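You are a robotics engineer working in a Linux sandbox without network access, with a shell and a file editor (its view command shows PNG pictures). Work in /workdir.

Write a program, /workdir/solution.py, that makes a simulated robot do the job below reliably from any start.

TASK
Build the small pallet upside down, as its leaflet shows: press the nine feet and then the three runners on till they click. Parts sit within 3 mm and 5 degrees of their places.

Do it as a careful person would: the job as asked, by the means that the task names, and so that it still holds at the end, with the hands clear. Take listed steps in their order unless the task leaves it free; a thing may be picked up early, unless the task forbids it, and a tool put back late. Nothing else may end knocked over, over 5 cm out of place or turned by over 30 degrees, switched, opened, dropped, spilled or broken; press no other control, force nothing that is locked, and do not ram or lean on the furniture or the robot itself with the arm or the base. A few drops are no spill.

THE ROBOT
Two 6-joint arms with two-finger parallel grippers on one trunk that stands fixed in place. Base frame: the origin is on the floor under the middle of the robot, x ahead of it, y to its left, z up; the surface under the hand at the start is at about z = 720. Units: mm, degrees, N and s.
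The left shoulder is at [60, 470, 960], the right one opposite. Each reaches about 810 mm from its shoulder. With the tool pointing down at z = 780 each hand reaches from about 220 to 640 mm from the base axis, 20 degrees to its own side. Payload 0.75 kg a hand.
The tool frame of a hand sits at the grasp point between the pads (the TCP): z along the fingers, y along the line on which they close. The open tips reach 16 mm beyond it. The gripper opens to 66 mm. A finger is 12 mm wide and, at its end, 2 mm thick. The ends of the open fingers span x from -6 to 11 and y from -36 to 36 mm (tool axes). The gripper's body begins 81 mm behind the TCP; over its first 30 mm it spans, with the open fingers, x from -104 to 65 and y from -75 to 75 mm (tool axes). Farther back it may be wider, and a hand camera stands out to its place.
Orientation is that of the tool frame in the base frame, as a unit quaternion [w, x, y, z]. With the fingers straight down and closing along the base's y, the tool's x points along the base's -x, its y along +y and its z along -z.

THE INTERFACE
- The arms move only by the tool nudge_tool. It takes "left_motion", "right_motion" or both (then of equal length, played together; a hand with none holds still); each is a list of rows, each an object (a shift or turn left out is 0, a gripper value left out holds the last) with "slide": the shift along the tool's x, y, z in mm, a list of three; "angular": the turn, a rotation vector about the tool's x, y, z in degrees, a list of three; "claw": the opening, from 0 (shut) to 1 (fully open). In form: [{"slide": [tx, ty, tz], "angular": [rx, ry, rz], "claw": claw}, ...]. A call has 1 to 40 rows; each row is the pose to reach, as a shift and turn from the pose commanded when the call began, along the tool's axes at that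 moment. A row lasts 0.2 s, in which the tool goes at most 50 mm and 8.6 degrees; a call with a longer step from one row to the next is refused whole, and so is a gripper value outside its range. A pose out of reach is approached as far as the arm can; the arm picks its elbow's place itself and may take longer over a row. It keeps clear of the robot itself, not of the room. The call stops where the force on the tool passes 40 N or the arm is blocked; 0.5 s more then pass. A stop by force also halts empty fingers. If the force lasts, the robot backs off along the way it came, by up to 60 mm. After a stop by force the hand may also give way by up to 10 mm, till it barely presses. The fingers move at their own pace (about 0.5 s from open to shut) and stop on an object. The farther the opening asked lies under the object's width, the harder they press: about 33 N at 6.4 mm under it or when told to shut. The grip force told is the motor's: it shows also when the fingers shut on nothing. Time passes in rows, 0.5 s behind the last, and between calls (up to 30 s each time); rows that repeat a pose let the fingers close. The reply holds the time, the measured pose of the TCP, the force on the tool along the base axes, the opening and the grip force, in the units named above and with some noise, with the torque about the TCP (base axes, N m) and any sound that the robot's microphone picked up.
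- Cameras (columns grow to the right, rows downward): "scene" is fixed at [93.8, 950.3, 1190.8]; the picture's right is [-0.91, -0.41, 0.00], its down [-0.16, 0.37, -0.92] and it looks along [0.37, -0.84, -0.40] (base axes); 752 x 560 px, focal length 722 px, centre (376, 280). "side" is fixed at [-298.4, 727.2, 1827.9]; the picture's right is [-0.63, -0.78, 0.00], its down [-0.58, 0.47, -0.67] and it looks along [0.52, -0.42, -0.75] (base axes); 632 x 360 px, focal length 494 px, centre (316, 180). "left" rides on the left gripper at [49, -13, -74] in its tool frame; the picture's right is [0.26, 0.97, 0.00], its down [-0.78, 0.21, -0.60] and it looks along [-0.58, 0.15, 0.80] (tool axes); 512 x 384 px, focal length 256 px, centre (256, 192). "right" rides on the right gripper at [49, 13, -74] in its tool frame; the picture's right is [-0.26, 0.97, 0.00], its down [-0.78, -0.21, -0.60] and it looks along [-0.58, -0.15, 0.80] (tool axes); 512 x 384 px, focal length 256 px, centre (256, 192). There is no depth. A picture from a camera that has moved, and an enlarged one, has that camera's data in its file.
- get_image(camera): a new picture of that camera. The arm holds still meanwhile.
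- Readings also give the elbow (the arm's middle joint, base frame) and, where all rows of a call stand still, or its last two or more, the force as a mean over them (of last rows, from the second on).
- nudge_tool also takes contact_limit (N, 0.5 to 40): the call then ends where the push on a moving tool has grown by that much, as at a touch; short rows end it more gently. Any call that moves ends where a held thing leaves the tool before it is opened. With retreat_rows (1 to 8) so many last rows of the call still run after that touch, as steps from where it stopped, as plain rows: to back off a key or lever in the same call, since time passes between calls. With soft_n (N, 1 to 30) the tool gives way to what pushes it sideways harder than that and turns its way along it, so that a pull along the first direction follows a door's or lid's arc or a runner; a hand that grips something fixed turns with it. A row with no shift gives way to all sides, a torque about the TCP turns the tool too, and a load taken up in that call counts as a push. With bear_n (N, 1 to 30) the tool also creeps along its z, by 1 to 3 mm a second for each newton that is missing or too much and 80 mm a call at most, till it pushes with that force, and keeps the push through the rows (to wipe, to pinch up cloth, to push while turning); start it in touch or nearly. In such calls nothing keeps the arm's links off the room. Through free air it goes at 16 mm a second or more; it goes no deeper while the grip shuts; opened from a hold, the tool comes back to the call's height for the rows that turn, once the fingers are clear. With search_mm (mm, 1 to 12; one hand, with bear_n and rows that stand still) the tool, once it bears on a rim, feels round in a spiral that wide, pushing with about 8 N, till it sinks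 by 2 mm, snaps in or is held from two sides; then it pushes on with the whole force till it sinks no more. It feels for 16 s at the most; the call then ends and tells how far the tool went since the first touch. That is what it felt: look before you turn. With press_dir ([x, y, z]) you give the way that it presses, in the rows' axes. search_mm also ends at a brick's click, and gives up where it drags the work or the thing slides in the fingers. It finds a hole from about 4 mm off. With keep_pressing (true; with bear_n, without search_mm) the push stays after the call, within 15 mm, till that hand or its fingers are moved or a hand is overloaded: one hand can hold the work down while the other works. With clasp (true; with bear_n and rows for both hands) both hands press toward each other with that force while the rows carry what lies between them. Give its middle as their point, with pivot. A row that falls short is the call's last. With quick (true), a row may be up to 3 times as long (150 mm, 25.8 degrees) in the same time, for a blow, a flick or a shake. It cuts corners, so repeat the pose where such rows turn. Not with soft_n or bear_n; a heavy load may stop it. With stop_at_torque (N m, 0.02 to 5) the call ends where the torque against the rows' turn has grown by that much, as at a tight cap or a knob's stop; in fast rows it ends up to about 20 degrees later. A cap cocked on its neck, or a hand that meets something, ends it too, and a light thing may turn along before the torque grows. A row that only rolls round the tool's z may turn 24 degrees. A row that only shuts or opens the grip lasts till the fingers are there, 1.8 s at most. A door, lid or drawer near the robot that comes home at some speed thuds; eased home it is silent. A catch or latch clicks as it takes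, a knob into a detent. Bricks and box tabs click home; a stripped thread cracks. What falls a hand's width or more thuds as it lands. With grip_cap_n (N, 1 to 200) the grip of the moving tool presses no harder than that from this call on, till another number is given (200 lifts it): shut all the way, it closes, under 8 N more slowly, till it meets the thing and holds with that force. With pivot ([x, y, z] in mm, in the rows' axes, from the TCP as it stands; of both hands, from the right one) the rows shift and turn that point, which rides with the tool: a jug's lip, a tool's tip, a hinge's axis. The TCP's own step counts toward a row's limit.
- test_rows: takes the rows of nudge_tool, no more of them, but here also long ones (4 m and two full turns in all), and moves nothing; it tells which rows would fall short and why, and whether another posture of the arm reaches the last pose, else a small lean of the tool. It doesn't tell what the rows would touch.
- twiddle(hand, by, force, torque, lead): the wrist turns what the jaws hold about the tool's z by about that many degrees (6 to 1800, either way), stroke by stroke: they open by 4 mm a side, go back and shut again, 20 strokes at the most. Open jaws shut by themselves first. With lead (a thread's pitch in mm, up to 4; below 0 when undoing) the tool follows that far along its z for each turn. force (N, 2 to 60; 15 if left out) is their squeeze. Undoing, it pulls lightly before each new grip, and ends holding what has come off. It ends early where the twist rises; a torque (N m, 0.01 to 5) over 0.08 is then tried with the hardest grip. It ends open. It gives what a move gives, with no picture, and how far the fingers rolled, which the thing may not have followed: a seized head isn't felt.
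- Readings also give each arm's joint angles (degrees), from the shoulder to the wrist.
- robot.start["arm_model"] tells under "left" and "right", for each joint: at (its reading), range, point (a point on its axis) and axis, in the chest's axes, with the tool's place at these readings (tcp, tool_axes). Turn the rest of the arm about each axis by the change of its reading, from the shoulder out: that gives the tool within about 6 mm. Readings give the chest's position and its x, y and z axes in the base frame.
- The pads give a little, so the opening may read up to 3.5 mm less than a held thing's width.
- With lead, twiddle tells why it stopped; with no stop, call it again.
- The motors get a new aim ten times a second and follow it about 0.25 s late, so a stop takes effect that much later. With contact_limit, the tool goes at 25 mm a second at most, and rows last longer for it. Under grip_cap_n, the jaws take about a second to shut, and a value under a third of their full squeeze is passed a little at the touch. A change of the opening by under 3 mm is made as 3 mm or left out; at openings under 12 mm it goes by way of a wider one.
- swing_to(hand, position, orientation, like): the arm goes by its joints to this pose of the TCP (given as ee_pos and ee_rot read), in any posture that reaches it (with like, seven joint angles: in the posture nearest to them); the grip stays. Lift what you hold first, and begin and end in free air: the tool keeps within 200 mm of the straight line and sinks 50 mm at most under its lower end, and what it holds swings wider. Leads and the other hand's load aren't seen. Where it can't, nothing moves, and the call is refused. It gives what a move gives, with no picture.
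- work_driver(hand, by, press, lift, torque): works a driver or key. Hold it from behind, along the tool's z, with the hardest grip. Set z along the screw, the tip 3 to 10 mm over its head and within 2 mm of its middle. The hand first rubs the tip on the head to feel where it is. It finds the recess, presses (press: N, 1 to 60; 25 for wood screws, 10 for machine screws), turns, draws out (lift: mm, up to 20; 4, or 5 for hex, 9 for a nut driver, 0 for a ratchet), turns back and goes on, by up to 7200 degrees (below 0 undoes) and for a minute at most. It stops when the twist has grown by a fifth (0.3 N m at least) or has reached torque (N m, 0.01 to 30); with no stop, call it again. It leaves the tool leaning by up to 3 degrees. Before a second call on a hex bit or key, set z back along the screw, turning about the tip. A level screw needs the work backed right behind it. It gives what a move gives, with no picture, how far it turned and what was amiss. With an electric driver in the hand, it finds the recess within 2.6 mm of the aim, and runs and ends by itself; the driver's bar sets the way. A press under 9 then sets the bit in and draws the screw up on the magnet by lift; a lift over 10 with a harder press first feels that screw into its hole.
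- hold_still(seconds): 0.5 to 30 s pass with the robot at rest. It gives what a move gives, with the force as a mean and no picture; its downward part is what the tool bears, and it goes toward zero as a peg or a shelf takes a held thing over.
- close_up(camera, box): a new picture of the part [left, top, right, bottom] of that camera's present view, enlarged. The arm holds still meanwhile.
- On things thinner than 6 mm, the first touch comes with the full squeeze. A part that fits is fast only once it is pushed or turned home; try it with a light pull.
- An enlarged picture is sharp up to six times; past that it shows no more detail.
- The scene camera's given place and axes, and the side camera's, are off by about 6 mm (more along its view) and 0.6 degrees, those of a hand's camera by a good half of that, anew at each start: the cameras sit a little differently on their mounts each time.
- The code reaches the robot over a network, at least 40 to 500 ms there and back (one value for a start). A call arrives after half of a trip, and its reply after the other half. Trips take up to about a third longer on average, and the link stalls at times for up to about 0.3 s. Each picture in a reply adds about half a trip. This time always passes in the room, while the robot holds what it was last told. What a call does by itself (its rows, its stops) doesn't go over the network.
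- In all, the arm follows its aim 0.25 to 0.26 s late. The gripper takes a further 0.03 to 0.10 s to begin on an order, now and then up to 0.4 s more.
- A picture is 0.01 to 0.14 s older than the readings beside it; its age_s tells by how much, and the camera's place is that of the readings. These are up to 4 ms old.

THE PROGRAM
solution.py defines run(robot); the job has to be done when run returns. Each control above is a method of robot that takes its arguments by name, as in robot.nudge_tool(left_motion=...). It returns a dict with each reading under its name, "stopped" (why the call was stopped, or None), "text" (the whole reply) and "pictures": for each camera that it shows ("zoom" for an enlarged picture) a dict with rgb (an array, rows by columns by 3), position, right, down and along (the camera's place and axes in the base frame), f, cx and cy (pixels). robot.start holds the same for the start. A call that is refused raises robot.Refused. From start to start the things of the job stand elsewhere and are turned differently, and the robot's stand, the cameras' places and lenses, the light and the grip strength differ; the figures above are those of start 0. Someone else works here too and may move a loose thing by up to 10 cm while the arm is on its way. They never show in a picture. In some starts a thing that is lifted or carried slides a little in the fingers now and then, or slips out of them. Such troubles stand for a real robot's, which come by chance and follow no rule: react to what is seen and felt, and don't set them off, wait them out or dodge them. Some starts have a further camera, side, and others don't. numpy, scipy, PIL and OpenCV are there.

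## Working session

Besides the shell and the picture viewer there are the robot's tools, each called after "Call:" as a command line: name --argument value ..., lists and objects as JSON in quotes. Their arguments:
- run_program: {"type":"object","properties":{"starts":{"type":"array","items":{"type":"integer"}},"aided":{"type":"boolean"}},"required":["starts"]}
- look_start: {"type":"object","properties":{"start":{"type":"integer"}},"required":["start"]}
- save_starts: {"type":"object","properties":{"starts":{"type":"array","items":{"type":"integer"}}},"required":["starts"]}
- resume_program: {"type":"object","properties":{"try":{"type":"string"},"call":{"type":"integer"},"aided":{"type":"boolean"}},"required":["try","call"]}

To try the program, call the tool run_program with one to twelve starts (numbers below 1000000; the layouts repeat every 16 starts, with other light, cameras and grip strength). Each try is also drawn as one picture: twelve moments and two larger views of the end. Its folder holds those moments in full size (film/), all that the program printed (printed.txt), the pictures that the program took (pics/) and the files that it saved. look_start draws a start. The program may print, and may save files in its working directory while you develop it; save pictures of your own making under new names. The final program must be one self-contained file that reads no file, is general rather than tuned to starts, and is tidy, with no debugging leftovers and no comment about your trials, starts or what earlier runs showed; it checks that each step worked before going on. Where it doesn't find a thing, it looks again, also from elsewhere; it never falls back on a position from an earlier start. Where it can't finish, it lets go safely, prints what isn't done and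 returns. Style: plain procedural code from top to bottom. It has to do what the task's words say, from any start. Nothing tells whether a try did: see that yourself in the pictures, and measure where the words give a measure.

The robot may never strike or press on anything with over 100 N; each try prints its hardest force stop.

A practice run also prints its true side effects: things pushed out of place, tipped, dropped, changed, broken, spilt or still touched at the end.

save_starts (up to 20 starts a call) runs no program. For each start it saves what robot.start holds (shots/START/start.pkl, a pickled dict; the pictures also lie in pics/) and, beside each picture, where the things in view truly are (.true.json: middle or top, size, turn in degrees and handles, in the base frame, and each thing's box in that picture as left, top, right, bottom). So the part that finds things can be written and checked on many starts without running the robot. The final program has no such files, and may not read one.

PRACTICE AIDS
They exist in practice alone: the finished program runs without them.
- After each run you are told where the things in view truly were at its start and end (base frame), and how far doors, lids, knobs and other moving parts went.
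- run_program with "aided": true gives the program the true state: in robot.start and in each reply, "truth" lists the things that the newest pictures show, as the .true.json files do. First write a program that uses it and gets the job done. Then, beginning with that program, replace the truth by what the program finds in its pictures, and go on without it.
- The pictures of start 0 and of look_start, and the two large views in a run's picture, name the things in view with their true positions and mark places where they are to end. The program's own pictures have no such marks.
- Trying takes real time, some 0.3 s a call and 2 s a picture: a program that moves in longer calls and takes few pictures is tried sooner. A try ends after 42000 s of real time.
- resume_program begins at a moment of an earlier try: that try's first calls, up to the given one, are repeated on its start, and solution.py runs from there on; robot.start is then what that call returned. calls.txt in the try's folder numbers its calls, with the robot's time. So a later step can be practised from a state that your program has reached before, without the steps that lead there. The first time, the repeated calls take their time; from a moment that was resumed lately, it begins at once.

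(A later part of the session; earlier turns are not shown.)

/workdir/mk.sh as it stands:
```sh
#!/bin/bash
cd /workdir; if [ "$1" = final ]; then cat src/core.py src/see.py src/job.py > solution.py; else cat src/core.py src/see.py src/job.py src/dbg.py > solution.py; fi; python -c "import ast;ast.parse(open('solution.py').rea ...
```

```bash
cd /workdir && cat src/job.py
```

```text
# ---------------------------------------------------------------- planning

def goal_at(shape, place, axes, on_the_deck, cost=0.0, seat=False):
    """A pose for a part, in the deck's axes or the base's; a seat is one where the part is pressed home."""
    return {"shape": shape, "place": np.array(place, float), "axes": axes, "on_deck": on_the_deck, "cost": cost, "seat": seat}


def part_at(goal):
    deck = world["deck"] if goal["on_deck"] else np.zeros(3)
    return {"shape": goal["shape"], "place": on_deck(deck, *goal["place"]), "axes": about_z(deck[2]) @ goal["axes"]}


def hold(shape, point, tilt, roll=0.0, back=0.0, claw=1.0, cost=0.0):
    """A way to hold a part at one of its points, given as the part's pose in the tool's axes."""
    axes = (pointing(0.0, tilt) @ about_z(roll)).T
    return {"shape": shape, "place": back * UP - axes @ point, "axes": axes, "claw": claw, "cost": cost}


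STANDING_HOLDS = [hold(FOOT, [0, 0, 14], tilt, cost=0.4 * tilt) for tilt in range(10, 56, 5)]
RAISING_HOLDS = [hold(FOOT, [0, 0, 8], 50, back=back, cost=1.5 * back) for back in (0, 3)]
LYING_HOLDS = [hold(FOOT, [0, 0, 8], tilt, roll, back, 0.9, 0.3 * abs(tilt - 90) + 1.5 * back)
               for tilt in range(50, 131, 10) for roll in (0, 180) for back in (2, 6, 10)]
RUNNER_HOLDS = [hold(RUNNER, [x, 0, -3], tilt, claw=0.92, cost=0.4 * tilt - 0.5 * x)
                for tilt in range(12, 37, 4) for x in (0, -12, -24)]

# Places on the deck where one hand can leave a part for the other: a foot in a cell, a runner's pegs on cross ribs.
FOOT_STOPS = [goal_at(FOOT, [-59.15, y, 762], np.eye(3), True) for y in (-105, -63, 63, 105)]
RUNNER_STOPS = [goal_at(RUNNER, [-34.5, side * y, RIB_Z + 26], about_z(side * yaw), True, 0.2 * abs(y - 84) + 0.5 * abs(yaw))
                for side in (-1, 1) for y, yaw in ((62, 0), (72, 0), (84, 0), (96, 0), (106, 0), (72, 10), (84, 10), (96, -10))]
LYING_STOPS = [goal_at(FOOT, [-59.15, y, RIB_Z + 23], about_z(yaw) @ about_y(90), True)
               for y in (-84, -60, 60, 84) for yaw in (0, 180)]


def gap_to(part, points):
    local = (points - part["place"]) @ part["axes"]
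    if part["shape"] is FOOT:
        beyond = np.c_[np.hypot(local[:, 0], local[:, 1]) - 23, np.abs(local[:, 2]) - 32]
    else:
        beyond = np.abs(local + 13 * UP) - [144, 24, 13]
    return (np.linalg.norm(np.maximum(beyond, 0), axis=1) + np.minimum(beyond.max(1), 0)).min()


def pose_cost(hand, place, axes, points, parts):
    """How poor a tool pose is: near the arm's limits, with a straight wrist, or close to other things."""
    reach = max(reach_of(hand, place, axes), reach_of(hand, place - 40 * axes[:, 2], axes))
    if reach > 602:
        return IMPOSSIBLE
    q, drawn_back = joints_for(hand, place, axes), joints_for(hand, place - 80 * axes[:, 2], axes)
    wrist = place - (HAND_LENGTH + 80) * axes[:, 2] - true_shoulder(hand)
    cost = 0.03 * max(reach - 560, 0) ** 2 + 0.05 * max(240 - np.hypot(*wrist[:2]), 140 - wrist[0], 0) ** 2
    cost += 0.1 * max(28 - q[4], 0) ** 2 + 0.1 * (abs(q[3]) + abs(q[5])) + 20 * abs(axes[2, 1])
    cost += (np.maximum(np.maximum(JOINT_LOW - q, q - JOINT_HIGH) + 10, 0) ** 2).sum()
    cost += (np.maximum(np.maximum(JOINT_LOW - drawn_back, drawn_back - JOINT_HIGH) + 6, 0) ** 2).sum()
    cost += 0.5 * max(np.abs(q - drawn_back)[3:].max() - 30, 0)
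    cost += sum(60 for p, a in world["failed"] if np.linalg.norm(p - place) < 25 and np.trace(a.T @ axes) > 2.9)
    points = points @ axes.T + place
    gaps = [(points[:, 2] - floor_under(points)).min()]
    gaps += [gap_to(part, points) for part in parts if np.linalg.norm(part["place"] - place) < 280]
    x, y, z = in_deck(points[points[:, 2] > 775]).T
    into_leaflet = np.where(np.abs(y - 50) < 250, x - 175 - 0.5 * (z - TABLE_Z), 0).max(initial=0)
    return cost + into_leaflet + sum(0.3 * max(10 - gap, 0) ** 2 + 10 * max(1 - gap, 0) for gap in gaps)


def tool_pose(load, part, spin):
    axes = part["axes"] @ about_z(spin) @ load["axes"].T
    return part["place"] - axes @ load["place"], axes


def best_spin(hand, load, part, others):
    """The cost of the best way to have a held part in a pose, and its turn about the part's own axis."""
    points, choices = hand_points(66 * load["claw"]), [(IMPOSSIBLE, 0)]
    for spin in range(0, 360, 10 if part["shape"] is FOOT else 180):
        place, axes = tool_pose(load, part, spin)
        if axes[2, 2] < -0.55:
            choices.append((pose_cost(hand, place, axes, points, others), spin))
    return min(choices)


def parts_besides(part):
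    return [other for other in world["loose"] if other is not part] + [part_at(seat) for seat in world["fitted"]]


def plan(hand, part, holds, goals, others):
    """The cheapest of these holds and goals for one hand."""
    best = {"cost": IMPOSSIBLE}
    for load in holds:
        cost, spin = best_spin(hand, load, part, others)
        for goal in goals:
            total = cost + load["cost"] + goal["cost"]
            if total < best["cost"]:
                total += best_spin(hand, load, part_at(goal), others)[0]
            if total < best["cost"]:
                best = {"cost": total, "hand": hand, "load": load, "spin": spin, "goal": goal, "holds": holds}
    return best


def cheapest(plans):
    return min(plans, key=lambda choice: choice["cost"])


def bench_goals(others, height, attitudes):
    """Poses on the places of the tray that have been cleared."""
    spots = [np.r_[spot, TRAY_Z + height] for spot in world["bench"]]
    spots = [spot for spot in spots if all(gap_to(other, spot[None]) > 38 for other in others)]
    return [goal_at(FOOT, spot, axes, False, 0.1 * np.linalg.norm(spot[:2] - np.mean(world["bench"], 0)))
            for spot in spots for axes in attitudes]


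def route_to_seat(part, seat, others):
    """The next move of an upright part: to its seat, or to a stop where the other hand takes it over."""
    holds, stops = (STANDING_HOLDS, FOOT_STOPS) if part["shape"] is FOOT else (RUNNER_HOLDS, RUNNER_STOPS)
    plans = [plan(hand, part, holds, [seat], others) for hand in SIDE]
    if cheapest(plans)["cost"] > 40:
        for hand, second in (("left", "right"), ("right", "left")):
            goals = [dict(stop, cost=stop["cost"] + 15 + plan(second, part_at(stop), holds, [seat], others)["cost"])
                     for stop in stops]
            plans.append(plan(hand, part, holds, goals, others))
    return cheapest(plans)


def route_to_upright(foot, others):
    """The next move of a fallen foot: onto its peg, or to a place where it lies handier for that."""
    raising = plan("left", foot, RAISING_HOLDS, bench_goals(others, 32, [np.eye(3)]), others)
    if raising["cost"] < 55:
        return raising
    goals = bench_goals(others, 23, [about_z(yaw) @ about_y(93) for yaw in range(0, 360, 30)])
    for goal in goals:
        goal["cost"] += best_spin("left", RAISING_HOLDS[-1], part_at(goal), others)[0]
    laying = plan("left", foot, LYING_HOLDS, sorted(goals, key=lambda goal: goal["cost"])[:12], others)
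    if laying["cost"] < FEASIBLE or floor_under(foot["place"]) < RIB_Z:
        return cheapest([raising, dict(laying, cost=laying["cost"] + 10)])
    goals = [dict(stop, cost=plan("left", part_at(stop), LYING_HOLDS[::3], [stop], others)["cost"]) for stop in LYING_STOPS]
    return plan("right", foot, LYING_HOLDS, goals, others)


def next_move(seat):
    """The loose part to take next for a seat, and the plan for it; parts on the deck go first, fallen ones last."""
    parts = [part for part in world["loose"] if part["shape"] is seat["shape"]]
    parts.sort(key=lambda part: (floor_under(part["place"]) < RIB_Z, not is_standing(part),
                                 part["place"][0] + 0.2 * part["place"][1] if part["shape"] is FOOT else -part["place"][1]))
    choices = []
    for part in parts:
        others = parts_besides(part)
        fallen = part["shape"] is FOOT and not is_standing(part)
        choices.append(dict(route_to_upright(part, others) if fallen else route_to_seat(part, seat, others), part=part))
        if choices[-1]["cost"] < FEASIBLE:
            break
    if not choices or cheapest(choices)["cost"] > 2 * FEASIBLE:
        raise Mishap("no part for the next seat is in sight and within reach")
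    return cheapest(choices)


# ---------------------------------------------------------------- looking round

# Where a hand looks from: place from the deck's middle (y toward the hand's side), height and tilt.
FOOT_STATIONS = [(-150, 260, 950, -15), (-150, 420, 950, -15), (-10, 430, 950, -12), (110, 380, 940, 0),
                 (110, 220, 940, 5), (-10, 250, 950, -12)]
RUNNER_STATIONS = [(-90, 300, 960, -15), (-60, 400, 960, -15)]
DECK_STATIONS = [(-170, 110, 950, -10), (-30, 130, 950, -5), (-70, 20, 940, 10), (-190, 0, 950, -5)]


def look_from(robot, hand, station, jitter=0.0):
    x, y, z, tilt = station
    place = on_deck(world["deck"], x + jitter, SIDE[hand] * y - jitter, z)
    axes = pointing(bearing(hand, place), tilt)
    travel(robot, hand, within_reach(hand, place, axes, 570.0), axes)
    return look(robot, hand)


def use_hand(robot, hand):
    """Takes the other hand out of the way."""
    park(robot, "right" if hand == "left" else "left")


def find_deck(robot, hand):
    for station in DECK_STATIONS:
        view = look_from(robot, hand, station)
        fit = locate_from_deck(view, 140, 30)
        if fit:
            swing = view["axes"] @ fit["axes"].T
            world["deck"] = np.r_[(view["place"] - swing @ (fit["place"] - DECK_Z * UP))[:2], heading(swing[:, 0])]
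            return
    raise Trouble("the deck can't be found")


def survey(robot, shape, expected):
    """Finds the loose parts of a kind: on and around their tray and, if some are missing, on the deck as well."""
    hand, stations = ("left", FOOT_STATIONS) if shape is FOOT else ("right", RUNNER_STATIONS)
    other = "right" if hand == "left" else "left"
    views, jitter = [], 25.0 * (world["surveys"] % 3) * (-1) ** world["surveys"]
    world["surveys"] += 1
    for eye, places in ((hand, stations), (hand, DECK_STATIONS), (other, DECK_STATIONS)):
        use_hand(robot, eye)
        views += [look_from(robot, eye, station, jitter) for station in places]
        if places is DECK_STATIONS and not follow_deck(views[-3], 0.0, 0.0, [part_at(seat) for seat in world["fitted"]]):
            find_deck(robot, eye)
        low, high = (-260, 620) if places is DECK_STATIONS else (120, 620)
        centre = world["deck"][:2] + [40, SIDE[hand] * (low + high) / 2]
        found = (find_feet if shape is FOOT else find_runners)(views, centre, 300, (high - low) / 2)
        world["loose"] = [part for part in found if all(np.linalg.norm(part["place"] - part_at(seat)["place"]) > 20
                                                        for seat in world["fitted"])]
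        if len(world["loose"]) >= expected:
            break


def sight_pose(hand, part):
    """A tool pose from which the hand's camera sees a part well."""
    if part["shape"] is RUNNER:
        axes = pointing(wrap(heading(part["axes"][:, 0]), 180), 0)
        return within_reach(hand, part["place"] + axes @ [120, 0, -160], axes, 575.0), axes
    for tilt in range(5, 41, 5):
        axes = pointing(bearing(hand, part["place"]), tilt)
        place = part["place"] + axes @ [12, 0, -108]
        place[2] = max(place[2], 858.0)
        if reach_of(hand, place, axes) < 572:
            break
    return within_reach(hand, place, axes), axes


def refit(views, part):
    return refit_foot(views, part, (4, 3, 2, 1.5)) if part["shape"] is FOOT else refit_runner(views, part)


def inspect(robot, hand, part, claw=None):
    """Looks at a part from close by and renews its pose; gives the view."""
    travel(robot, hand, *sight_pose(hand, part), claw)
    view = look(robot, hand)
    if part["shape"] is FOOT:
        yaws = [0] if is_standing(part) else [0, -15, 15, -30, 30, 180]
        seen = match_foot([view], part["place"], [about_z(yaw) @ part["axes"] for yaw in yaws], 15)
    else:
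        seen = refit_runner([view], part, (12, 10, 8, 6, 4, 3, 2, 1.5))
    if seen["score"] < 0.45:
        raise Mishap("a part is not where it was")
    part.update(seen)
    return view


# ---------------------------------------------------------------- handling parts

def take(robot, choice):
    """Picks up the chosen part."""
    hand, part = choice["hand"], choice["part"]
    use_hand(robot, hand)
    first_view = inspect(robot, hand, part, 1.0)
    choice = plan(hand, part, choice["holds"], [choice["goal"]], parts_besides(part))
    if choice["cost"] > 2 * FEASIBLE:
        raise Mishap("a part can't be gripped where it lies")
    load = choice["load"]
    place, axes = tool_pose(load, part, choice["spin"])
    world["failed"].append((place, axes))
    travel(robot, hand, place - 80 * axes[:, 2], axes, load["claw"])
    move(robot, hand, place - 55 * axes[:, 2], axes)
    view = look(robot, hand)
    part.update(refit([first_view, view], part))
    seen = refit([view], part)
    if seen["score"] < 0.3 or np.linalg.norm(seen["place"] - part["place"]) > 8:
        raise Mishap("a part has moved")
    place, axes = tool_pose(load, part, choice["spin"])
    move(robot, hand, place - 28 * axes[:, 2], axes, 15.0)
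    settle(robot, hand, place, axes, 2.0)
    set_claw(robot, hand, 0.0)
    if abs(arms[hand]["width"] - (44.5 if part["shape"] is FOOT else 47.0)) > 5:
        raise Mishap("the grip missed a part")
    world["failed"].pop()
    offset = (part["place"] - tool(hand)[0]) @ tool(hand)[1] * [1, 0, 1]
    pitch = turn_of(tool(hand)[1].T @ axes)[1]
    arms[hand]["load"] = dict(load, place=offset, axes=about_y(pitch) @ load["axes"], goal=choice["goal"], tries=0,
                              origin=goal_at(part["shape"], part["place"], part["axes"], False))
    world["loose"] = [other for other in world["loose"] if other is not part]


def held_part(hand):
    load, (place, axes) = arms[hand]["load"], tool(hand)
    return {"shape": load["shape"], "place": place + axes @ load["place"], "axes": axes @ load["axes"]}


def line_up(robot, hand):
    """Brings the held part just over its goal, looking at both on the way; gives the tool's pose at the goal."""
    load = arms[hand]["load"]
    goal = load["goal"]
    spin = best_spin(hand, load, part_at(goal), parts_besides(None))[1]
    place, axes = tool_pose(load, part_at(goal), spin)
    travel(robot, hand, within_reach(hand, np.r_[place[:2], max(place[2] + 60, 868)], axes, 592.0), axes)
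    for height in (38.0, 20.0):
        view = look(robot, hand)
        seen = fit_load(view, load)
        if seen["score"] > 0.45:
            load.update(place=seen["place"], axes=seen["axes"])
        if goal["on_deck"] and not follow_deck(view, *goal["place"][:2], parts_besides(None) + [held_part(hand)]):
            before = world["deck"]
            find_deck(robot, hand)
            if np.abs(world["deck"] - before).max() > 3:
                raise Mishap("the deck has moved")
            travel(robot, hand, *view["tool"])
        place, axes = tool_pose(load, part_at(goal), spin)
        move(robot, hand, place + (height + 12) * UP, axes, 20.0)
        settle(robot, hand, place + height * UP, axes, 4.0 if height > 20 else 2.0)
    return place, axes


def press(robot, hand, place, axes, force):
    """Pushes the held part toward its seat and eases off in one call; gives how far it then stands over its seat."""
    seated = solve_joints(hand, arms[hand]["q"], place, axes)
    per_newton = np.degrees(np.degrees(chain(hand, seated)[2][:3].T @ -UP) / 1000 / JOINT_STIFFNESS)
    touching = seated + arms[hand]["bias"] + [0, 1.2, 0, 0, 0, 0]
    send(robot, hand, [chain(hand, touching + push * per_newton)[:2] for push in [force / 2] + [force] * 4 + [force / 2, 2]])
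    return tool(hand)[0][2] - place[2]


def let_go(robot, hand, claw=1.0):
    """Opens the fingers and draws them back."""
    arms[hand]["load"] = None
    set_claw(robot, hand, claw)
    place, axes = tool(hand)
    move(robot, hand, place - 55 * axes[:, 2], axes, 20.0, False)


def press_home(robot, hand, place, axes):
    """Presses harder step by step till the held part clicks; tells whether it did."""
    snaps = world["snaps"]
    for force in (11, 17, 23, 29, 35, 40, 46):
        height = press(robot, hand, place, axes, force)
        if world["snaps"] > snaps or height > 7:
            break
    if world["snaps"] > snaps and height > 2:
        press(robot, hand, place, axes, 29)
    arms[hand]["lead"][:] = 0
    send(robot, hand, [chain(hand, arms[hand]["q"])[:2]] * 2)
    return world["snaps"] > snaps


def deliver(robot, hand):
    """Puts the held part down at its goal, or presses it home if that is its seat; after two misses, puts it back."""
    load, snaps = arms[hand]["load"], world["snaps"]
    load["tries"] += 1
    if load["tries"] > 2:
        load["goal"] = load["origin"]
    goal = load["goal"]
    place, axes = line_up(robot, hand)
    move(robot, hand, place + (2.0 if goal["seat"] else -1.5) * UP, axes, 10.0, False)
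    if goal["seat"] and world["snaps"] == snaps and not press_home(robot, hand, place, axes):
        raise Mishap("a part doesn't click into its seat")
    if not goal["seat"] and tool(hand)[0][2] > place[2] + 7 and load["tries"] < 4:
        raise Mishap("a part doesn't go down into its place")
    part = part_at(goal)
    world["fitted" if goal["seat"] else "loose"].append(goal if goal["seat"] else part)
    let_go(robot, hand, load["claw"])
    if goal is load["origin"]:
        raise Mishap("a part has been put back")
    if goal["seat"]:
        seen = refit([look(robot, hand)], part)
        if seen["score"] < 0.4 or np.linalg.norm(seen["place"] - part["place"]) > 8:
            try:
                inspect(robot, hand, part)
            except Mishap:
                world["fitted"].pop()
                raise


def fill_seat(robot, seat, remaining):
    """Moves parts until one is pressed into the seat; looks round again after whatever goes wrong."""
    count, mishaps, must_look = len(world["fitted"]), 0, not world["loose"]
    for _ in range(24):
        try:
            if not any(arm["load"] for arm in arms.values()):
                if must_look:
                    clear_hands(robot)
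                    survey(robot, seat["shape"], remaining)
                    must_look = False
                    note_bench()
                take(robot, next_move(seat))
            deliver(robot, "left" if arms["left"]["load"] else "right")
        except Mishap as mishap:
            print("trying again:", mishap)
            mishaps += 1
            must_look = not any(arm["load"] for arm in arms.values())
        if len(world["fitted"]) > count:
            return
        if mishaps >= 10:
            break
    raise Trouble("no part could be pressed into the next seat")


def note_bench():
    """Keeps the places where the feet first stood, for standing fallen ones up later."""
    if not world["bench"]:
        spots = np.array([part["place"][:2] for part in world["loose"] if is_standing(part)])
        world["bench"] = [0.8 * spot + 0.2 * spots.mean(0) for spot in spots]


def clear_hands(robot):
    for hand in SIDE:
        if tool(hand)[0][2] < 835 or arms[hand]["width"] < 55:
            let_go(robot, hand)


def stop_safely(robot):
    """Sets a held part down where it was taken from, and takes both hands away."""
    for hand, arm in arms.items():
        try:
            if arm["load"]:
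                part = part_at(arm["load"]["origin"])
                place, axes = tool_pose(arm["load"], part, best_spin(hand, arm["load"], part, [])[1])
                travel(robot, hand, place + 40 * UP, axes)
                move(robot, hand, place, axes, 10.0, False)
        except Mishap as mishap:
            print(mishap)
    clear_hands(robot)
    for hand in SIDE:
        park(robot, hand)


def run(robot):
    set_up(robot)
    seats = [goal_at(FOOT, [x, y, FOOT_SEAT_Z], np.eye(3), True, seat=True) for x, y in SOCKETS]
    seats += [goal_at(RUNNER, [0, y, RUNNER_SEAT_Z], np.eye(3), True, seat=True) for y in (COLUMN_Y, 0, -COLUMN_Y)]
    try:
        for hand in ("left", "right"):
            use_hand(robot, hand)
            calibrate(robot, hand, hand == "right")
        for number, seat in enumerate(seats):
            world["loose"] = [part for part in world["loose"] if part["shape"] is seat["shape"]]
            fill_seat(robot, seat, sum(later["shape"] is seat["shape"] for later in seats[number:]))
        print("The pallet is built.")
    except (Trouble, Mishap, robot.Refused) as trouble:
        done = len(world["fitted"])
        print(f"Not finished ({trouble}): {max(9 - done, 0)} feet and {min(12 - done, 3)} runners are not pressed on.")
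    try:
        stop_safely(robot)
    except (Mishap, robot.Refused) as trouble:
        print("The hands could not be parked:", trouble)
```

```bash
cd /workdir && cat src/dbg.py ed.py dv.py t12.py; ls runs; df -h . | tail -1
```

```text
import pickle, time
np.set_printoptions(precision=1,suppress=True,linewidth=170)
DBG={'n':0,'views':[],'t':0,'td':None}
LOGF=open('log.txt','w')
def L(*a): print(*a,file=LOGF,flush=True)
def err(hand,p,R):
    a,b=tool(hand); return np.r_[a-p,turn_of(b@R.T)]
def pack(view):
    v={k:x for k,x in view.items() if k in('place','axes','f','centre','q','width','tool')};v['jpg']=cv2.imencode('.png',view['rgb'].astype('u1'))[1];return v
def strip(p): return dict(p,shape='FOOT' if p['shape'] is FOOT else 'RUNNER',goal=None,origin=None)
def truth(robot,name,place):
    if 'truth' not in robot.start: return ''
    T=robot.get_image(camera='scene')['truth'];dk=[t for t in T if t['name']=='pallet deck']
    if not dk or DBG['td'] is None: return ''
    td,wd=DBG['td'];W=lambda p:on_deck(wd,*(about_z(-td[2])@(np.array(p)-[td[0],td[1],0])))
    ts=[t for t in T if t['name']==name]
    d=np.r_[W(dk[0]['centre'])[:2]-world['deck'][:2],wrap(dk[0]['yaw']+90-td[2]+wd[2]-world['deck'][2],180)]
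    if not ts: return f'deckerr {d}'
    t=min(ts,key=lambda t:np.linalg.norm(W(t['centre'])-place))
    return f"TRUE-est {W(t['centre'])+[0,0,13*(name=='pallet runner')]-place} tilt {t['tilt']} yaw {wrap(t['yaw']+90-td[2]+wd[2],180):.1f} deckerr {d}"
def nm(p): return 'pallet foot' if p['shape'] is FOOT else 'pallet runner'
_note=note
def note(r):
    DBG['t']=r.get('time');DBG['n']+=1;DBG['r']=r
    e=[l for l in r['text'].split('\n') if not l.startswith(('left_','right_','chest','time','left joints','right joints','stops so far'))]
    if e: L('      >>',DBG['n'],[x[:150] for x in e])
    return _note(r)
_look=look
def look(robot,hand):
    v=_look(robot,hand);k=len(DBG['views']);DBG['views'].append(k);DBG['n']+=1
    pickle.dump(dict(pack(v),hand=hand,deck=world['deck'],nfit=len(world['fitted']),loose=[strip(p) for p in world['loose']],load=arms[hand]['load'] and strip(arms[hand]['load'])),open(f'v{k:03d}.pkl','wb'));v['k']=k;return v
_cal=calibrate
def calibrate(robot,hand,k):
    _cal(robot,hand,k);L('calibrated',hand,arms[hand]['calibration'],world['deck'])
    if 'truth' in robot.start and hand=='left':
        dk=[t for t in robot.start['truth'] if t['name']=='pallet deck'][0];DBG['td']=(np.array(dk['centre'][:2]+[wrap(dk['yaw']+90,180)]),world['deck'].copy())
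_survey=survey
def survey(robot,shape,n):
    k=len(DBG['views']);_survey(robot,shape,n);L('survey views',k,len(DBG['views']),'expected',n,[f"{p['place'].round(0)} t{np.degrees(np.arccos(p['axes'][2,2])):.0f} {p['score']:.2f}" for p in world['loose']])
_next=next_move
def next_move(seat):
    t=time.process_time();c=_next(seat);g=c['goal']
    L(f"t={DBG['t']} call~{DBG['n']} SEAT {len(world['fitted'])} {c['hand']} {c['part']['place']} -> {g['place']} seat={g['seat']} cost {c['cost']:.0f} tilt {np.degrees(np.arccos(-c['load']['axes'][2,2])):.0f} cpu {time.process_time()-t:.1f}");return c
_refit=refit
def refit(views,part):
    s=_refit(views,part);L('   refit',[v['k'] for v in views],s['place']-part['place'],f"{s['score']:.2f}");return s
_inspect=inspect
def inspect(robot,hand,part,claw=None):
    p=part['place'].copy();v=_inspect(robot,hand,part,claw);L('   inspect',v['k'],part['place']-p,f"{part['score']:.2f}",truth(robot,nm(part),part['place']));return v
_settle=settle
def settle(robot,hand,p,R,tol):
    n=DBG['n'];_settle(robot,hand,p,R,tol);L('   settle',DBG['n']-n,err(hand,p,R),'q',arms[hand]['q'].round(0),f'reach {reach_of(hand,p,R):.0f}')
_take=take
def take(robot,c):
    _take(robot,c);a=arms[c['hand']];L('   took',a['width'],a['load']['place'])
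_fl=fit_load
def fit_load(view,load):
    s=_fl(view,load);L('   load',view['k'],s['place']-load['place'],turn_of(s['axes']@load['axes'].T),f"{s['score']:.2f}");return s
_fd=follow_deck
def follow_deck(view,x,y,parts):
    d=world['deck'].copy();ok=_fd(view,x,y,parts);L('   deck',ok,world['deck']-d,DBG['fit']);return ok
_fc=fit_camera_to_deck
def fit_camera_to_deck(*a):
    f=_fc(*a);DBG['fit']=(f['matches'],f['ring_matches'],round(float(f['share']),2));return f
_lu=line_up
def line_up(robot,hand):
    r=_lu(robot,hand);ld=arms[hand]['load'];p,R=tool(hand);L('   lined',truth(robot,nm(ld),p+R@ld['place']));return r
_press=press
def press(robot,hand,p,R,u):
    e=err(hand,p,R);h=_press(robot,hand,p,R,u);L('   press',u,f'h {h:.1f} before',e[:3],'after',err(hand,p,R),DBG['r'][hand+'_wrist_force']);return h
_lg=let_go
def let_go(robot,hand,claw=1.0):
    ld=arms[hand]['load'];p,R=tool(hand);_lg(robot,hand,claw)
    if ld: L('   let go at',p+R@ld['place']-part_at(ld['goal'])['place'],truth(robot,nm(ld),part_at(ld['goal'])['place']))
_mi=Mishap.__init__
def mi(self,m): _mi(self,m);L('!!! MISHAP',m,'call~',DBG['n'],'view',len(DBG['views'])-1,'t',DBG['t'])
Mishap.__init__=mi
def rep(t,a,b):
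    assert t.count(a)==1,(t.count(a),a); return t.replace(a,b)
def fn(t,name,new):
    """replace top-level function"""
    i=t.index('def '+name+'(');k=t.find('\n\n\n',i)
    if k<0: k=len(t)-1
    return t[:i]+new.strip('\n')+t[k:]
class F:
    def __init__(s,n): s.n='/workdir/src/'+n+'.py';s.t=open(s.n).read()
    def rep(s,a,b): s.t=rep(s.t,a,b);return s
    def fn(s,n,new): s.t=fn(s.t,n,new);return s
    def save(s): open(s.n,'w').write(s.t)
import pickle,sys,glob,time
exec(open('src/core.py').read()+open('src/see.py').read()+open('src/job.py').read())
from vis import tile
np.set_printoptions(precision=2,suppress=True,linewidth=170)
def lv(run,k):
    v=pickle.load(open(f'{run}/v{k:03d}.pkl','rb'));v['rgb']=cv2.imdecode(v['jpg'],1).astype('f4');v['k']=k
    world['deck']=v['deck']
    if v.get('load'): v['load']['shape']=FOOT if v['load']['shape']=='FOOT' else RUNNER
    return layers(v)
def show(v,fits=(),k=1,gamma=.6,deck=None):
    im=(255*(v['rgb']/255.)**gamma).astype('u1')
    im=cv2.resize(im,None,fx=k,fy=k,interpolation=cv2.INTER_CUBIC)
    def dots(p,col,vv=v):
        for u in project(vv,p)[0]:
            if abs(u).max()<2000: cv2.circle(im,tuple(np.round((u+.5)*k-.5).astype(int).tolist()),1 if k>1 else 0,col,-1)
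    for f in fits: dots(edge_marks(v,f['shape'],f['place'],f['axes'])[0],(255,0,0))
    if deck is not None:
        d=v['deck'];dots(DECK_MARKS[0]@about_z(d[2]).T+[d[0],d[1],0],(255,255,0),deck)
    cv2.putText(im,str(v['k']),(4,16),0,.6,(255,255,255),2)
    return im
if __name__=='__main__':
    run=glob.glob('runs/'+sys.argv[1]+'*')[0]
    ims=[show(lv(run,int(k))) for k in sys.argv[2:]]
    tile(ims,3 if len(ims)>4 else 2,'v/a.png')
from dv import *
run=glob.glob('runs/'+sys.argv[1]+'*')[0]
ims=[]
for k in sys.argv[2:]:
    v=lv(run,int(k));ps=[dict(p,shape=FOOT if p['shape']=='FOOT' else RUNNER) for p in v.get('loose',[])]
    if v['load']: p,R=v['tool'];ps.append(dict(shape=v['load']['shape'],place=p+R@v['load']['place'],axes=R@v['load']['axes']))
    ims.append(show(v,ps));print(k,v['q'].round(0),v['tool'][0].round(0))
tile(ims,3 if len(ims)>4 else 2,'v/a.png')
002_start1
003_start12
004_start5
004_start8
005_start10
005_start2
006_start2
006_start8
007_start8
008_start8
009_start2
010_start1
010_start12
011_start0
011_start10
011_start11
011_start14
011_start15
011_start4
011_start5
011_start6
011_start7
011_start9
012_start2
013_start10
013_start11
013_start12
013_start5
014_start5
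015_start1
015_start12
015_start15
015_start5
015_start7
016_start7
017_start7
018_start0
018_start13
018_start3
018_start4
018_start7
/dev/vda        252G  2.8G   79G   4% /
```

```bash
cd /workdir && rm -rf runs/*/pics && ./mk.sh
```

```text
(no output)
```

Call:
run_program --starts '[22,24,25,30]' --aided true

```text
start 22: the program ran to its end; ended at 750 s after 535 calls; force stops 0; side effects: none; picture: runs/019_start22/film.png
truly, at the start (base frame, mm): pallet deck middle [476.0, 26.0, 733.0], turned -93.0 degrees; pallet foot middle [358.0, 459.0, 756.0], turned -94.0 degrees; pallet foot middle [354.0, 383.0, 756.0], turned -94.0 degrees; pallet foot middle [349.0, 307.0, 756.0], turned -94.0 degrees; pallet foot middle [446.0, 454.0, 756.0], turned -94.0 degrees; pallet foot middle [441.0, 378.0, 756.0], turned -94.0 degrees; pallet foot middle [437.0, 302.0, 756.0], turned -94.0 degrees; pallet foot middle [534.0, 448.0, 756.0], turned -94.0 degrees; pallet foot middle [529.0, 372.0, 756.0], turned -94.0 degrees; pallet foot middle [650.0, 332.0, 743.0], turned -21.0 degrees; pallet runner middle [426.0, -256.0, 737.0], turned -89.0 degrees; pallet runner middle [428.0, -334.0, 737.0], turned -89.0 degrees; pallet runner middle [430.0, -411.0, 737.0], turned -89.0 degrees; foot tray middle [441.0, 378.0, 725.0], turned -94.0 degrees; runner tray middle [428.0, -334.0, 724.0], turned -89.0 degrees
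truly, at the end (base frame, mm): pallet deck middle [477.0, 27.0, 733.0], turned -93.0 degrees; pallet foot middle [605.0, 188.0, 766.0], turned -177.0 degrees; pallet foot middle [595.0, 21.0, 766.0], turned 134.0 degrees; pallet foot middle [585.0, -147.0, 766.0], turned 171.0 degrees; pallet foot middle [487.0, 195.0, 766.0], turned -127.0 degrees; pallet foot middle [477.0, 27.0, 766.0], turned -167.0 degrees; pallet foot middle [467.0, -140.0, 766.0], turned -99.0 degrees; pallet foot middle [359.0, 34.0, 766.0], turned 174.0 degrees; pallet foot middle [349.0, -133.0, 766.0], turned 124.0 degrees; pallet foot middle [369.0, 202.0, 766.0], turned 124.0 degrees; pallet runner middle [487.0, 195.0, 799.0], turned -93.0 degrees; pallet runner middle [477.0, 27.0, 799.0], turned 87.0 degrees; pallet runner middle [467.0, -140.0, 799.0], turned -93.0 degrees; runner tray middle [428.0, -333.0, 724.0], turned -89.0 degrees; foot tray middle [442.0, 378.0, 725.0], turned -94.0 degrees; barcode reader clear key middle [316.0, 688.0, 763.0], slid to -0.0 (shut 0.0, open 2.0)
truly, parts that move: left full carton flap turns from 0 (shut) to 190 (open) degrees: 243 at the start, 243 to 243 on the way, 243 at the end; barcode reader clear key slides from 0 (shut) to 2 (open) mm: -0 at the start, -0 to -0 on the way, -0 at the end
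trying again: a part has moved
The pallet is built.

start 24: the program ran to its end; ended at 603 s after 427 calls; force stops 0; side effects: none; picture: runs/019_start24/film.png
truly, at the start (base frame, mm): pallet deck middle [445.0, 80.0, 733.0], turned -90.0 degrees; pallet foot middle [378.0, 512.0, 756.0], turned -96.0 degrees; pallet foot middle [369.0, 436.0, 756.0], turned -96.0 degrees; pallet foot middle [361.0, 361.0, 756.0], turned -96.0 degrees; pallet foot middle [465.0, 502.0, 756.0], turned -96.0 degrees; pallet foot middle [457.0, 427.0, 756.0], turned -96.0 degrees; pallet foot middle [448.0, 351.0, 756.0], turned -96.0 degrees; pallet foot middle [552.0, 492.0, 756.0], turned -96.0 degrees; pallet foot middle [544.0, 417.0, 756.0], turned -96.0 degrees; pallet foot middle [535.0, 341.0, 756.0], turned -96.0 degrees; pallet runner middle [443.0, -187.0, 737.0], turned -88.0 degrees; pallet runner middle [446.0, -265.0, 737.0], turned -88.0 degrees; pallet runner middle [449.0, -343.0, 737.0], turned -88.0 degrees; foot tray middle [457.0, 427.0, 725.0], turned -96.0 degrees; runner tray middle [446.0, -265.0, 724.0], turned -88.0 degrees; barcode reader middle [340.0, 740.0, 742.0], turned -30.0 degrees
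truly, at the end (base frame, mm): pallet deck middle [446.0, 81.0, 733.0], turned -90.0 degrees; pallet foot middle [563.0, 249.0, 766.0], turned -126.0 degrees; pallet foot middle [564.0, 81.0, 766.0], turned 166.0 degrees; pallet foot middle [564.0, -87.0, 766.0], turned 164.0 degrees; pallet foot middle [445.0, 249.0, 766.0], turned -136.0 degrees; pallet foot middle [446.0, 81.0, 766.0], turned -166.0 degrees; pallet foot middle [446.0, -87.0, 766.0], turned 112.0 degrees; pallet foot middle [327.0, 249.0, 766.0], turned -138.0 degrees; pallet foot middle [328.0, 81.0, 766.0], turned 174.0 degrees; pallet foot middle [328.0, -87.0, 766.0], turned 179.0 degrees; pallet runner middle [445.0, 249.0, 799.0], turned -90.0 degrees; pallet runner middle [446.0, 81.0, 799.0], turned -90.0 degrees; pallet runner middle [446.0, -87.0, 799.0], turned -90.0 degrees; foot tray middle [457.0, 427.0, 725.0], turned -96.0 degrees; runner tray middle [446.0, -265.0, 724.0], turned -88.0 degrees; left full carton flap middle [534.0, -605.0, 1122.0], turned to 243.0 degrees (shut 0.0, open 190.0)
truly, parts that move: left full carton flap turns from 0 (shut) to 190 (open) degrees: 243 at the start, 243 to 243 on the way, 243 at the end; barcode reader clear key slides from 0 (shut) to 2 (open) mm: -0 at the start, -0 to -0 on the way, -0 at the end; barcode reader power key slides from 0 (shut) to 2 (open) mm: -0 at the start, -0 to -0 on the way, -0 at the end
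The pallet is built.

start 25: the program ran to its end; ended at 645 s after 478 calls; force stops 0; side effects: none; picture: runs/019_start25/film.png
truly, at the start (base frame, mm): pallet deck middle [482.0, 125.0, 733.0], turned -89.0 degrees; pallet foot middle [392.0, 546.0, 756.0], turned -90.0 degrees; pallet foot middle [392.0, 470.0, 756.0], turned -90.0 degrees; pallet foot middle [392.0, 394.0, 756.0], turned -90.0 degrees; pallet foot middle [480.0, 546.0, 756.0], turned -90.0 degrees; pallet foot middle [480.0, 470.0, 756.0], turned -90.0 degrees; pallet foot middle [480.0, 394.0, 756.0], turned -90.0 degrees; pallet foot middle [568.0, 546.0, 756.0], turned -90.0 degrees; pallet foot middle [568.0, 470.0, 756.0], turned -90.0 degrees; pallet foot middle [658.0, 453.0, 743.0], turned 137.0 degrees; pallet runner middle [459.0, -148.0, 737.0], turned -86.0 degrees; pallet runner middle [465.0, -226.0, 737.0], turned -86.0 degrees; pallet runner middle [471.0, -304.0, 737.0], turned -86.0 degrees; foot tray middle [480.0, 470.0, 725.0], turned -90.0 degrees; barcode reader middle [390.0, 790.0, 742.0], turned -30.0 degrees; runner tray middle [465.0, -226.0, 724.0], turned -86.0 degrees
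truly, at the end (base frame, mm): pallet deck middle [485.0, 123.0, 733.0], turned -89.0 degrees; pallet foot middle [601.0, 293.0, 766.0], turned -118.0 degrees; pallet foot middle [603.0, 125.0, 766.0], turned -179.0 degrees; pallet foot middle [606.0, -43.0, 766.0], turned -78.0 degrees; pallet foot middle [483.0, 291.0, 766.0], turned -119.0 degrees; pallet foot middle [485.0, 123.0, 766.0], turned -169.0 degrees; pallet foot middle [488.0, -45.0, 766.0], turned 151.0 degrees; pallet foot middle [367.0, 121.0, 766.0], turned -148.0 degrees; pallet foot middle [370.0, -47.0, 766.0], turned 171.0 degrees; pallet foot middle [365.0, 289.0, 766.0], turned -87.0 degrees; pallet runner middle [483.0, 291.0, 799.0], turned -89.0 degrees; pallet runner middle [485.0, 123.0, 799.0], turned -89.0 degrees; pallet runner middle [488.0, -45.0, 799.0], turned -89.0 degrees; foot tray middle [480.0, 470.0, 725.0], turned -90.0 degrees; runner tray middle [465.0, -226.0, 724.0], turned -86.0 degrees
truly, parts that move: barcode reader clear key slides from 0 (shut) to 2 (open) mm: -0 at the start, -0 to -0 on the way, -0 at the end
The pallet is built.

start 30: the program ran to its end; ended at 650 s after 499 calls; force stops 0; side effects: none; picture: runs/019_start30/film.png
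truly, at the start (base frame, mm): pallet deck middle [445.0, 80.0, 733.0], turned -90.0 degrees; pallet foot middle [341.0, 500.0, 756.0], turned -93.0 degrees; pallet foot middle [338.0, 424.0, 756.0], turned -93.0 degrees; pallet foot middle [334.0, 348.0, 756.0], turned -93.0 degrees; pallet foot middle [429.0, 496.0, 756.0], turned -93.0 degrees; pallet foot middle [426.0, 420.0, 756.0], turned -93.0 degrees; pallet foot middle [422.0, 344.0, 756.0], turned -93.0 degrees; pallet foot middle [517.0, 492.0, 756.0], turned -93.0 degrees; pallet foot middle [514.0, 416.0, 756.0], turned -93.0 degrees; pallet foot middle [607.0, 381.0, 743.0], turned 49.0 degrees; pallet runner middle [408.0, -178.0, 737.0], turned -90.0 degrees; pallet runner middle [408.0, -256.0, 737.0], turned -90.0 degrees; pallet runner middle [408.0, -334.0, 737.0], turned -90.0 degrees; foot tray middle [426.0, 420.0, 725.0], turned -93.0 degrees; runner tray middle [408.0, -256.0, 724.0], turned -90.0 degrees; pallet leaflet middle [750.0, 103.0, 853.0], turned -89.0 degrees
truly, at the end (base frame, mm): pallet deck middle [448.0, 78.0, 733.0], turned -90.0 degrees; pallet foot middle [566.0, 246.0, 766.0], turned -45.0 degrees; pallet foot middle [566.0, 78.0, 766.0], turned -32.0 degrees; pallet foot middle [566.0, -90.0, 766.0], turned -75.0 degrees; pallet foot middle [448.0, 246.0, 766.0], turned -127.0 degrees; pallet foot middle [448.0, 78.0, 766.0], turned -94.0 degrees; pallet foot middle [448.0, -90.0, 766.0], turned 103.0 degrees; pallet foot middle [330.0, 79.0, 766.0], turned -155.0 degrees; pallet foot middle [330.0, -89.0, 766.0], turned -115.0 degrees; pallet foot middle [330.0, 247.0, 766.0], turned -94.0 degrees; pallet runner middle [448.0, 246.0, 799.0], turned -90.0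 degrees; pallet runner middle [448.0, 78.0, 799.0], turned -90.0 degrees; pallet runner middle [448.0, -90.0, 799.0], turned -90.0 degrees; foot tray middle [426.0, 420.0, 725.0], turned -93.0 degrees; runner tray middle [408.0, -256.0, 724.0], turned -90.0 degrees; left full carton flap middle [534.0, -605.0, 1122.0], turned to 243.0 degrees (shut 0.0, open 190.0)
truly, parts that move: left full carton flap turns from 0 (shut) to 190 (open) degrees: 243 at the start, 243 to 243 on the way, 243 at the end; barcode reader clear key slides from 0 (shut) to 2 (open) mm: -0 at the start, -0 to -0 on the way, -0 at the end
trying again: a part slipped from the left hand
The pallet is built.
```

View /workdir/runs/019_start30/film.png

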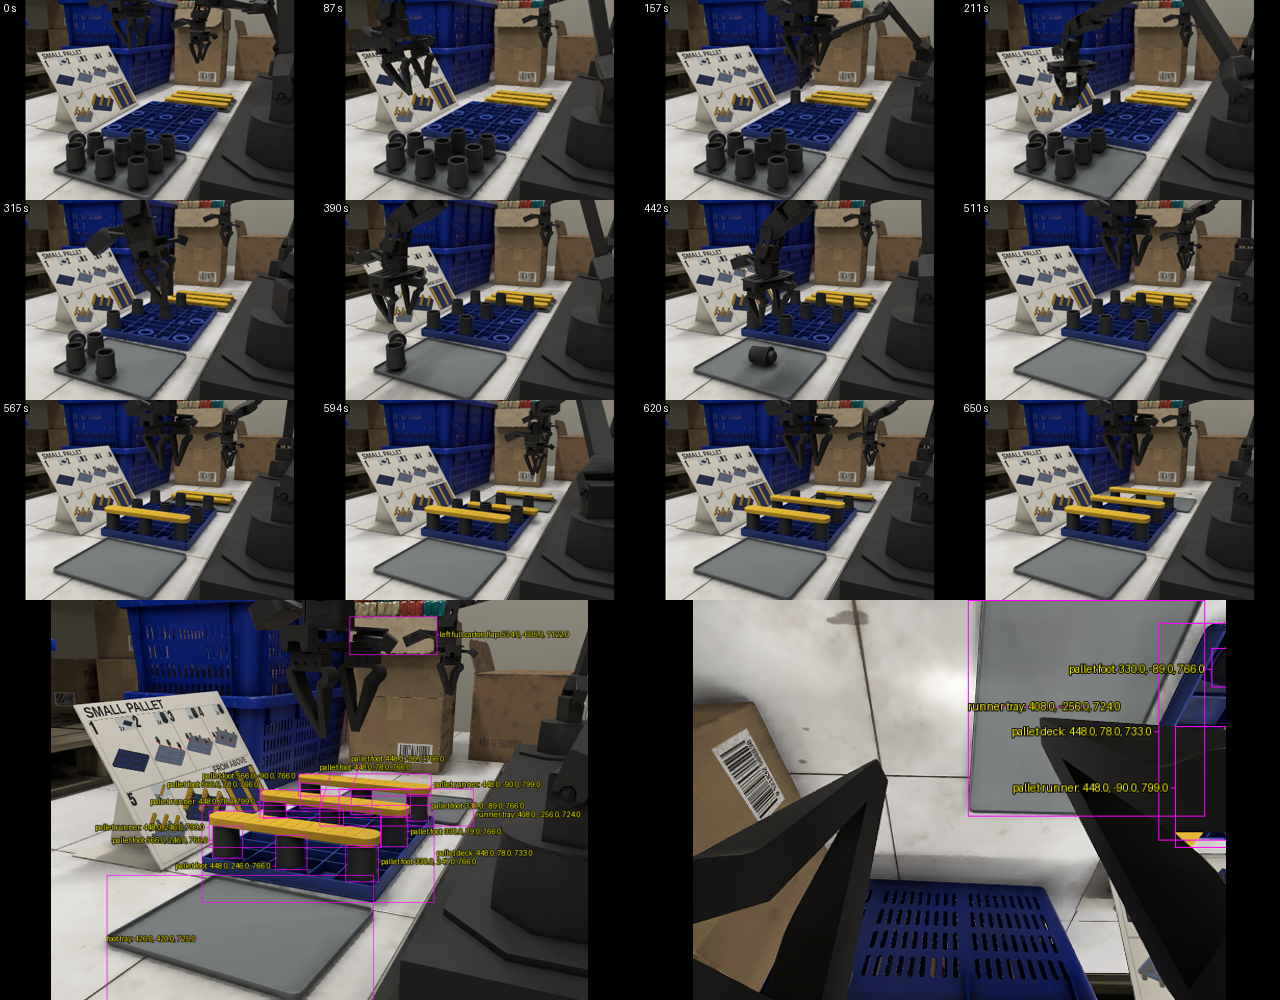

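```bash
cd /workdir && for s in 22 30; do echo == $s; grep -n -B12 -A14 MISHAP runs/019_start$s/log.txt | cut -c1-230; done
```

```text
== 22
150-   settle 1 [0.7 0.8 0.2 0.  0.  0.5] q [64. 53. 64. -1. 25.  3.] reach 544
151-   lined TRUE-est [-0.8  1.2  1.8] tilt 4 yaw 34.4 deckerr [-0.5 -0.2  0.2]
152-   press 11 h -1.1 before [-0.   0.2  1.8] after [ 0.7 -0.5 -1.1 -0.3 -0.2  0. ] [-2.7, 5.4, 5.1]
153-   press 17 h -1.2 before [ 0.7 -0.5 -1.1] after [ 0.6 -0.6 -1.2 -0.3 -0.2 -0. ] [-5.1, 6.1, 6.0]
154-      >> 245 ['heard: snap']
155-   press 23 h -2.3 before [ 0.6 -0.6 -1.2] after [-0.3  0.3 -2.3  0.2 -0.1 -0.1] [-1.0, 2.0, 2.6]
156-   let go at [-0.3  0.4 -2.3] TRUE-est [-1.1  1.   0. ] tilt 0 yaw 34.4 deckerr [-0.5  0.8  0.2]
157-   refit [66] [-0.4  1.4  0.4] 0.76
158-t=391.0 call~249 SEAT 7 left [536.1 452.5 757.5] -> [-118.4    0.   766. ] seat=True cost 5 tilt 10 cpu 0.1
159-   inspect 67 [ 0.2  0.1 -0.1] 0.68 TRUE-est [-0.7 -0.4 -1.4] tilt 0 yaw -3.6 deckerr [-0.5  0.8  0.2]
160-   refit [67, 68] [ 0.   0.  -0.1] 0.34
161-   refit [68] [-4.8 -2.2 -0.5] 0.00
162:!!! MISHAP a part has moved call~ 254 view 68 t 399.3
163-survey views 69 75 expected 2 ['[654. 337. 743.] t96 0.90', '[430. 450. 748.] t94 0.88']
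164-t=414.9 call~268 SEAT 7 left [430.  450.3 747.8] -> [441.9 383.5 747. ] seat=False cost 33 tilt 90 cpu 1.3
165-   inspect 75 [ 0.7 -0.2 -0.7] 0.81 TRUE-est [-1.2  0.3 -0.1] tilt 93 yaw -2.6 deckerr [-0.5  0.8  0.2]
166-   refit [75, 76] [-0.6  0.2  0.5] 0.88
167-   refit [76] [-0.1  0.2  0.1] 0.81
168-   settle 1 [-0.3 -1.1 -0.3 -0.2  0.3 -0.2] q [  3.  27. 120.   2.  30.  -1.] reach 350
169-   took 42.3 [-7.3  0.   1.3]
170-   load 77 [-0.5  0.1 -0.6] [-0.  -0.  -0.1] 0.75
171-   settle 1 [-1.9 -1.  -0.9 -0.1  0.6 -0.3] q [ 15.  27. 109.  -2.  46. 106.] reach 397
172-   load 78 [0.  0.  0.1] [ 0. -0. -0.] 0.77
173-   settle 1 [ 0.7  0.3  0.5  0.  -0.2  0.2] q [ 15.  29. 110.  -3.  42. 107.] reach 396
174-   lined TRUE-est [-0.5  0.8 -1.5] tilt 93 yaw -89.6 deckerr [-0.5  0.8  0.2]
175-   let go at [-0.2  0.5  1.2] TRUE-est [-1.9  1.   0. ] tilt 93 yaw -88.6 deckerr [-0.5  0.8  0.2]
176-t=447.8 call~286 SEAT 7 left [441.9 383.5 747. ] -> [441.9 383.5 756. ] seat=False cost 27 tilt 50 cpu 0.2
== 30
102-   lined TRUE-est [ 0.3  0.1 -0.8] tilt 0 yaw -5.8 deckerr [-0.5  0.  -0.1]
103-      >> 180 ['heard: snap']
104-   press 11 h 0.7 before [ 1.3 -0.3  8.2] after [0.2 0.5 0.7 0.2 0.1 0.1] [-5.3, 5.0, 7.3]
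105-   let go at [0.1 0.6 0.9] TRUE-est [ 0.5 -0.   0. ] tilt 0 yaw -5.8 deckerr [ 0.5 -0.  -0.1]
106-   refit [52] [ 0.4 -0.6  0.6] 0.75
107-t=292.9 call~184 SEAT 5 left [421.4 481.4 756.6] -> [  0. 168. 766.] seat=True cost 12 tilt 10 cpu 0.2
108-   inspect 53 [-0.3  0.3  0.3] 0.69 TRUE-est [-0.3 -1.  -0.9] tilt 0 yaw -4.8 deckerr [ 0.5 -0.  -0.1]
109-   refit [53, 54] [-0.2 -0.   0.4] 0.76
110-   refit [54] [-0.1 -0.   0.2] 0.72
111-   settle 1 [ 0.5 -1.7 -0.7 -0.2  0.   0.1] q [ -2.  21. 126.  -5.  20.  -2.] reach 327
112-   took 44.5 [ 3.5  0.  12.9]
113-      >> 193 ['stopped in row 7 (left hand): the held thing left the tool; the commanded pose is now the measured one']
114:!!! MISHAP a part slipped from the left hand call~ 193 view 54 t 306.7
115-survey views 55 61 expected 4 ['[503. 399. 756.] t0 0.81', '[509. 475. 757.] t0 0.79', '[420. 480. 757.] t0 0.77', '[596. 361. 743.] t95 0.92']
116-t=322.3 call~207 SEAT 5 left [420.1 479.6 757.3] -> [  0. 168. 766.] seat=True cost 12 tilt 10 cpu 0.1
117-   inspect 61 [ 0.1  0.4 -0.2] 0.69 TRUE-est [-0.5 -1.3 -1.1] tilt 0 yaw -7.8 deckerr [ 0.5 -0.  -0.1]
118-   refit [61, 62] [-0.2 -0.   0.1] 0.76
119-   refit [62] [-0.1 -0.   0.1] 0.71
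120-   settle 1 [-0.6 -0.5  0.1  0.1  0.  -0.2] q [ -2.  20. 127.  -5.  20.  -1.] reach 326
121-   took 44.2 [ 2.7  0.  13.6]
122-   load 63 [-0.1  0.  -0.4] [-0.4  0.   0.1] 0.78
123-   deck True [ 0.4  0.3 -0.1] (88, 32, 0.96)
124-   settle 1 [ 2.1 -0.1 -0.6  0.1 -0.1  0. ] q [ 33.  25. 106.  -6.  36.   1.] reach 409
125-   load 64 [ 0.2  0.  -0.2] [-0.3  0.   0. ] 0.78
126-   deck True [-0.3  0.4 -0. ] (64, 26, 1.0)
127-   settle 1 [ 0.6  0.  -0.1  0.1 -0.  -0. ] q [ 32.  27. 107.  -5.  33.   1.] reach 407
128-   lined TRUE-est [ 0.6 -0.7 -0.9] tilt 0 yaw -39.8 deckerr [ 0.4 -0.7  0.1]
```

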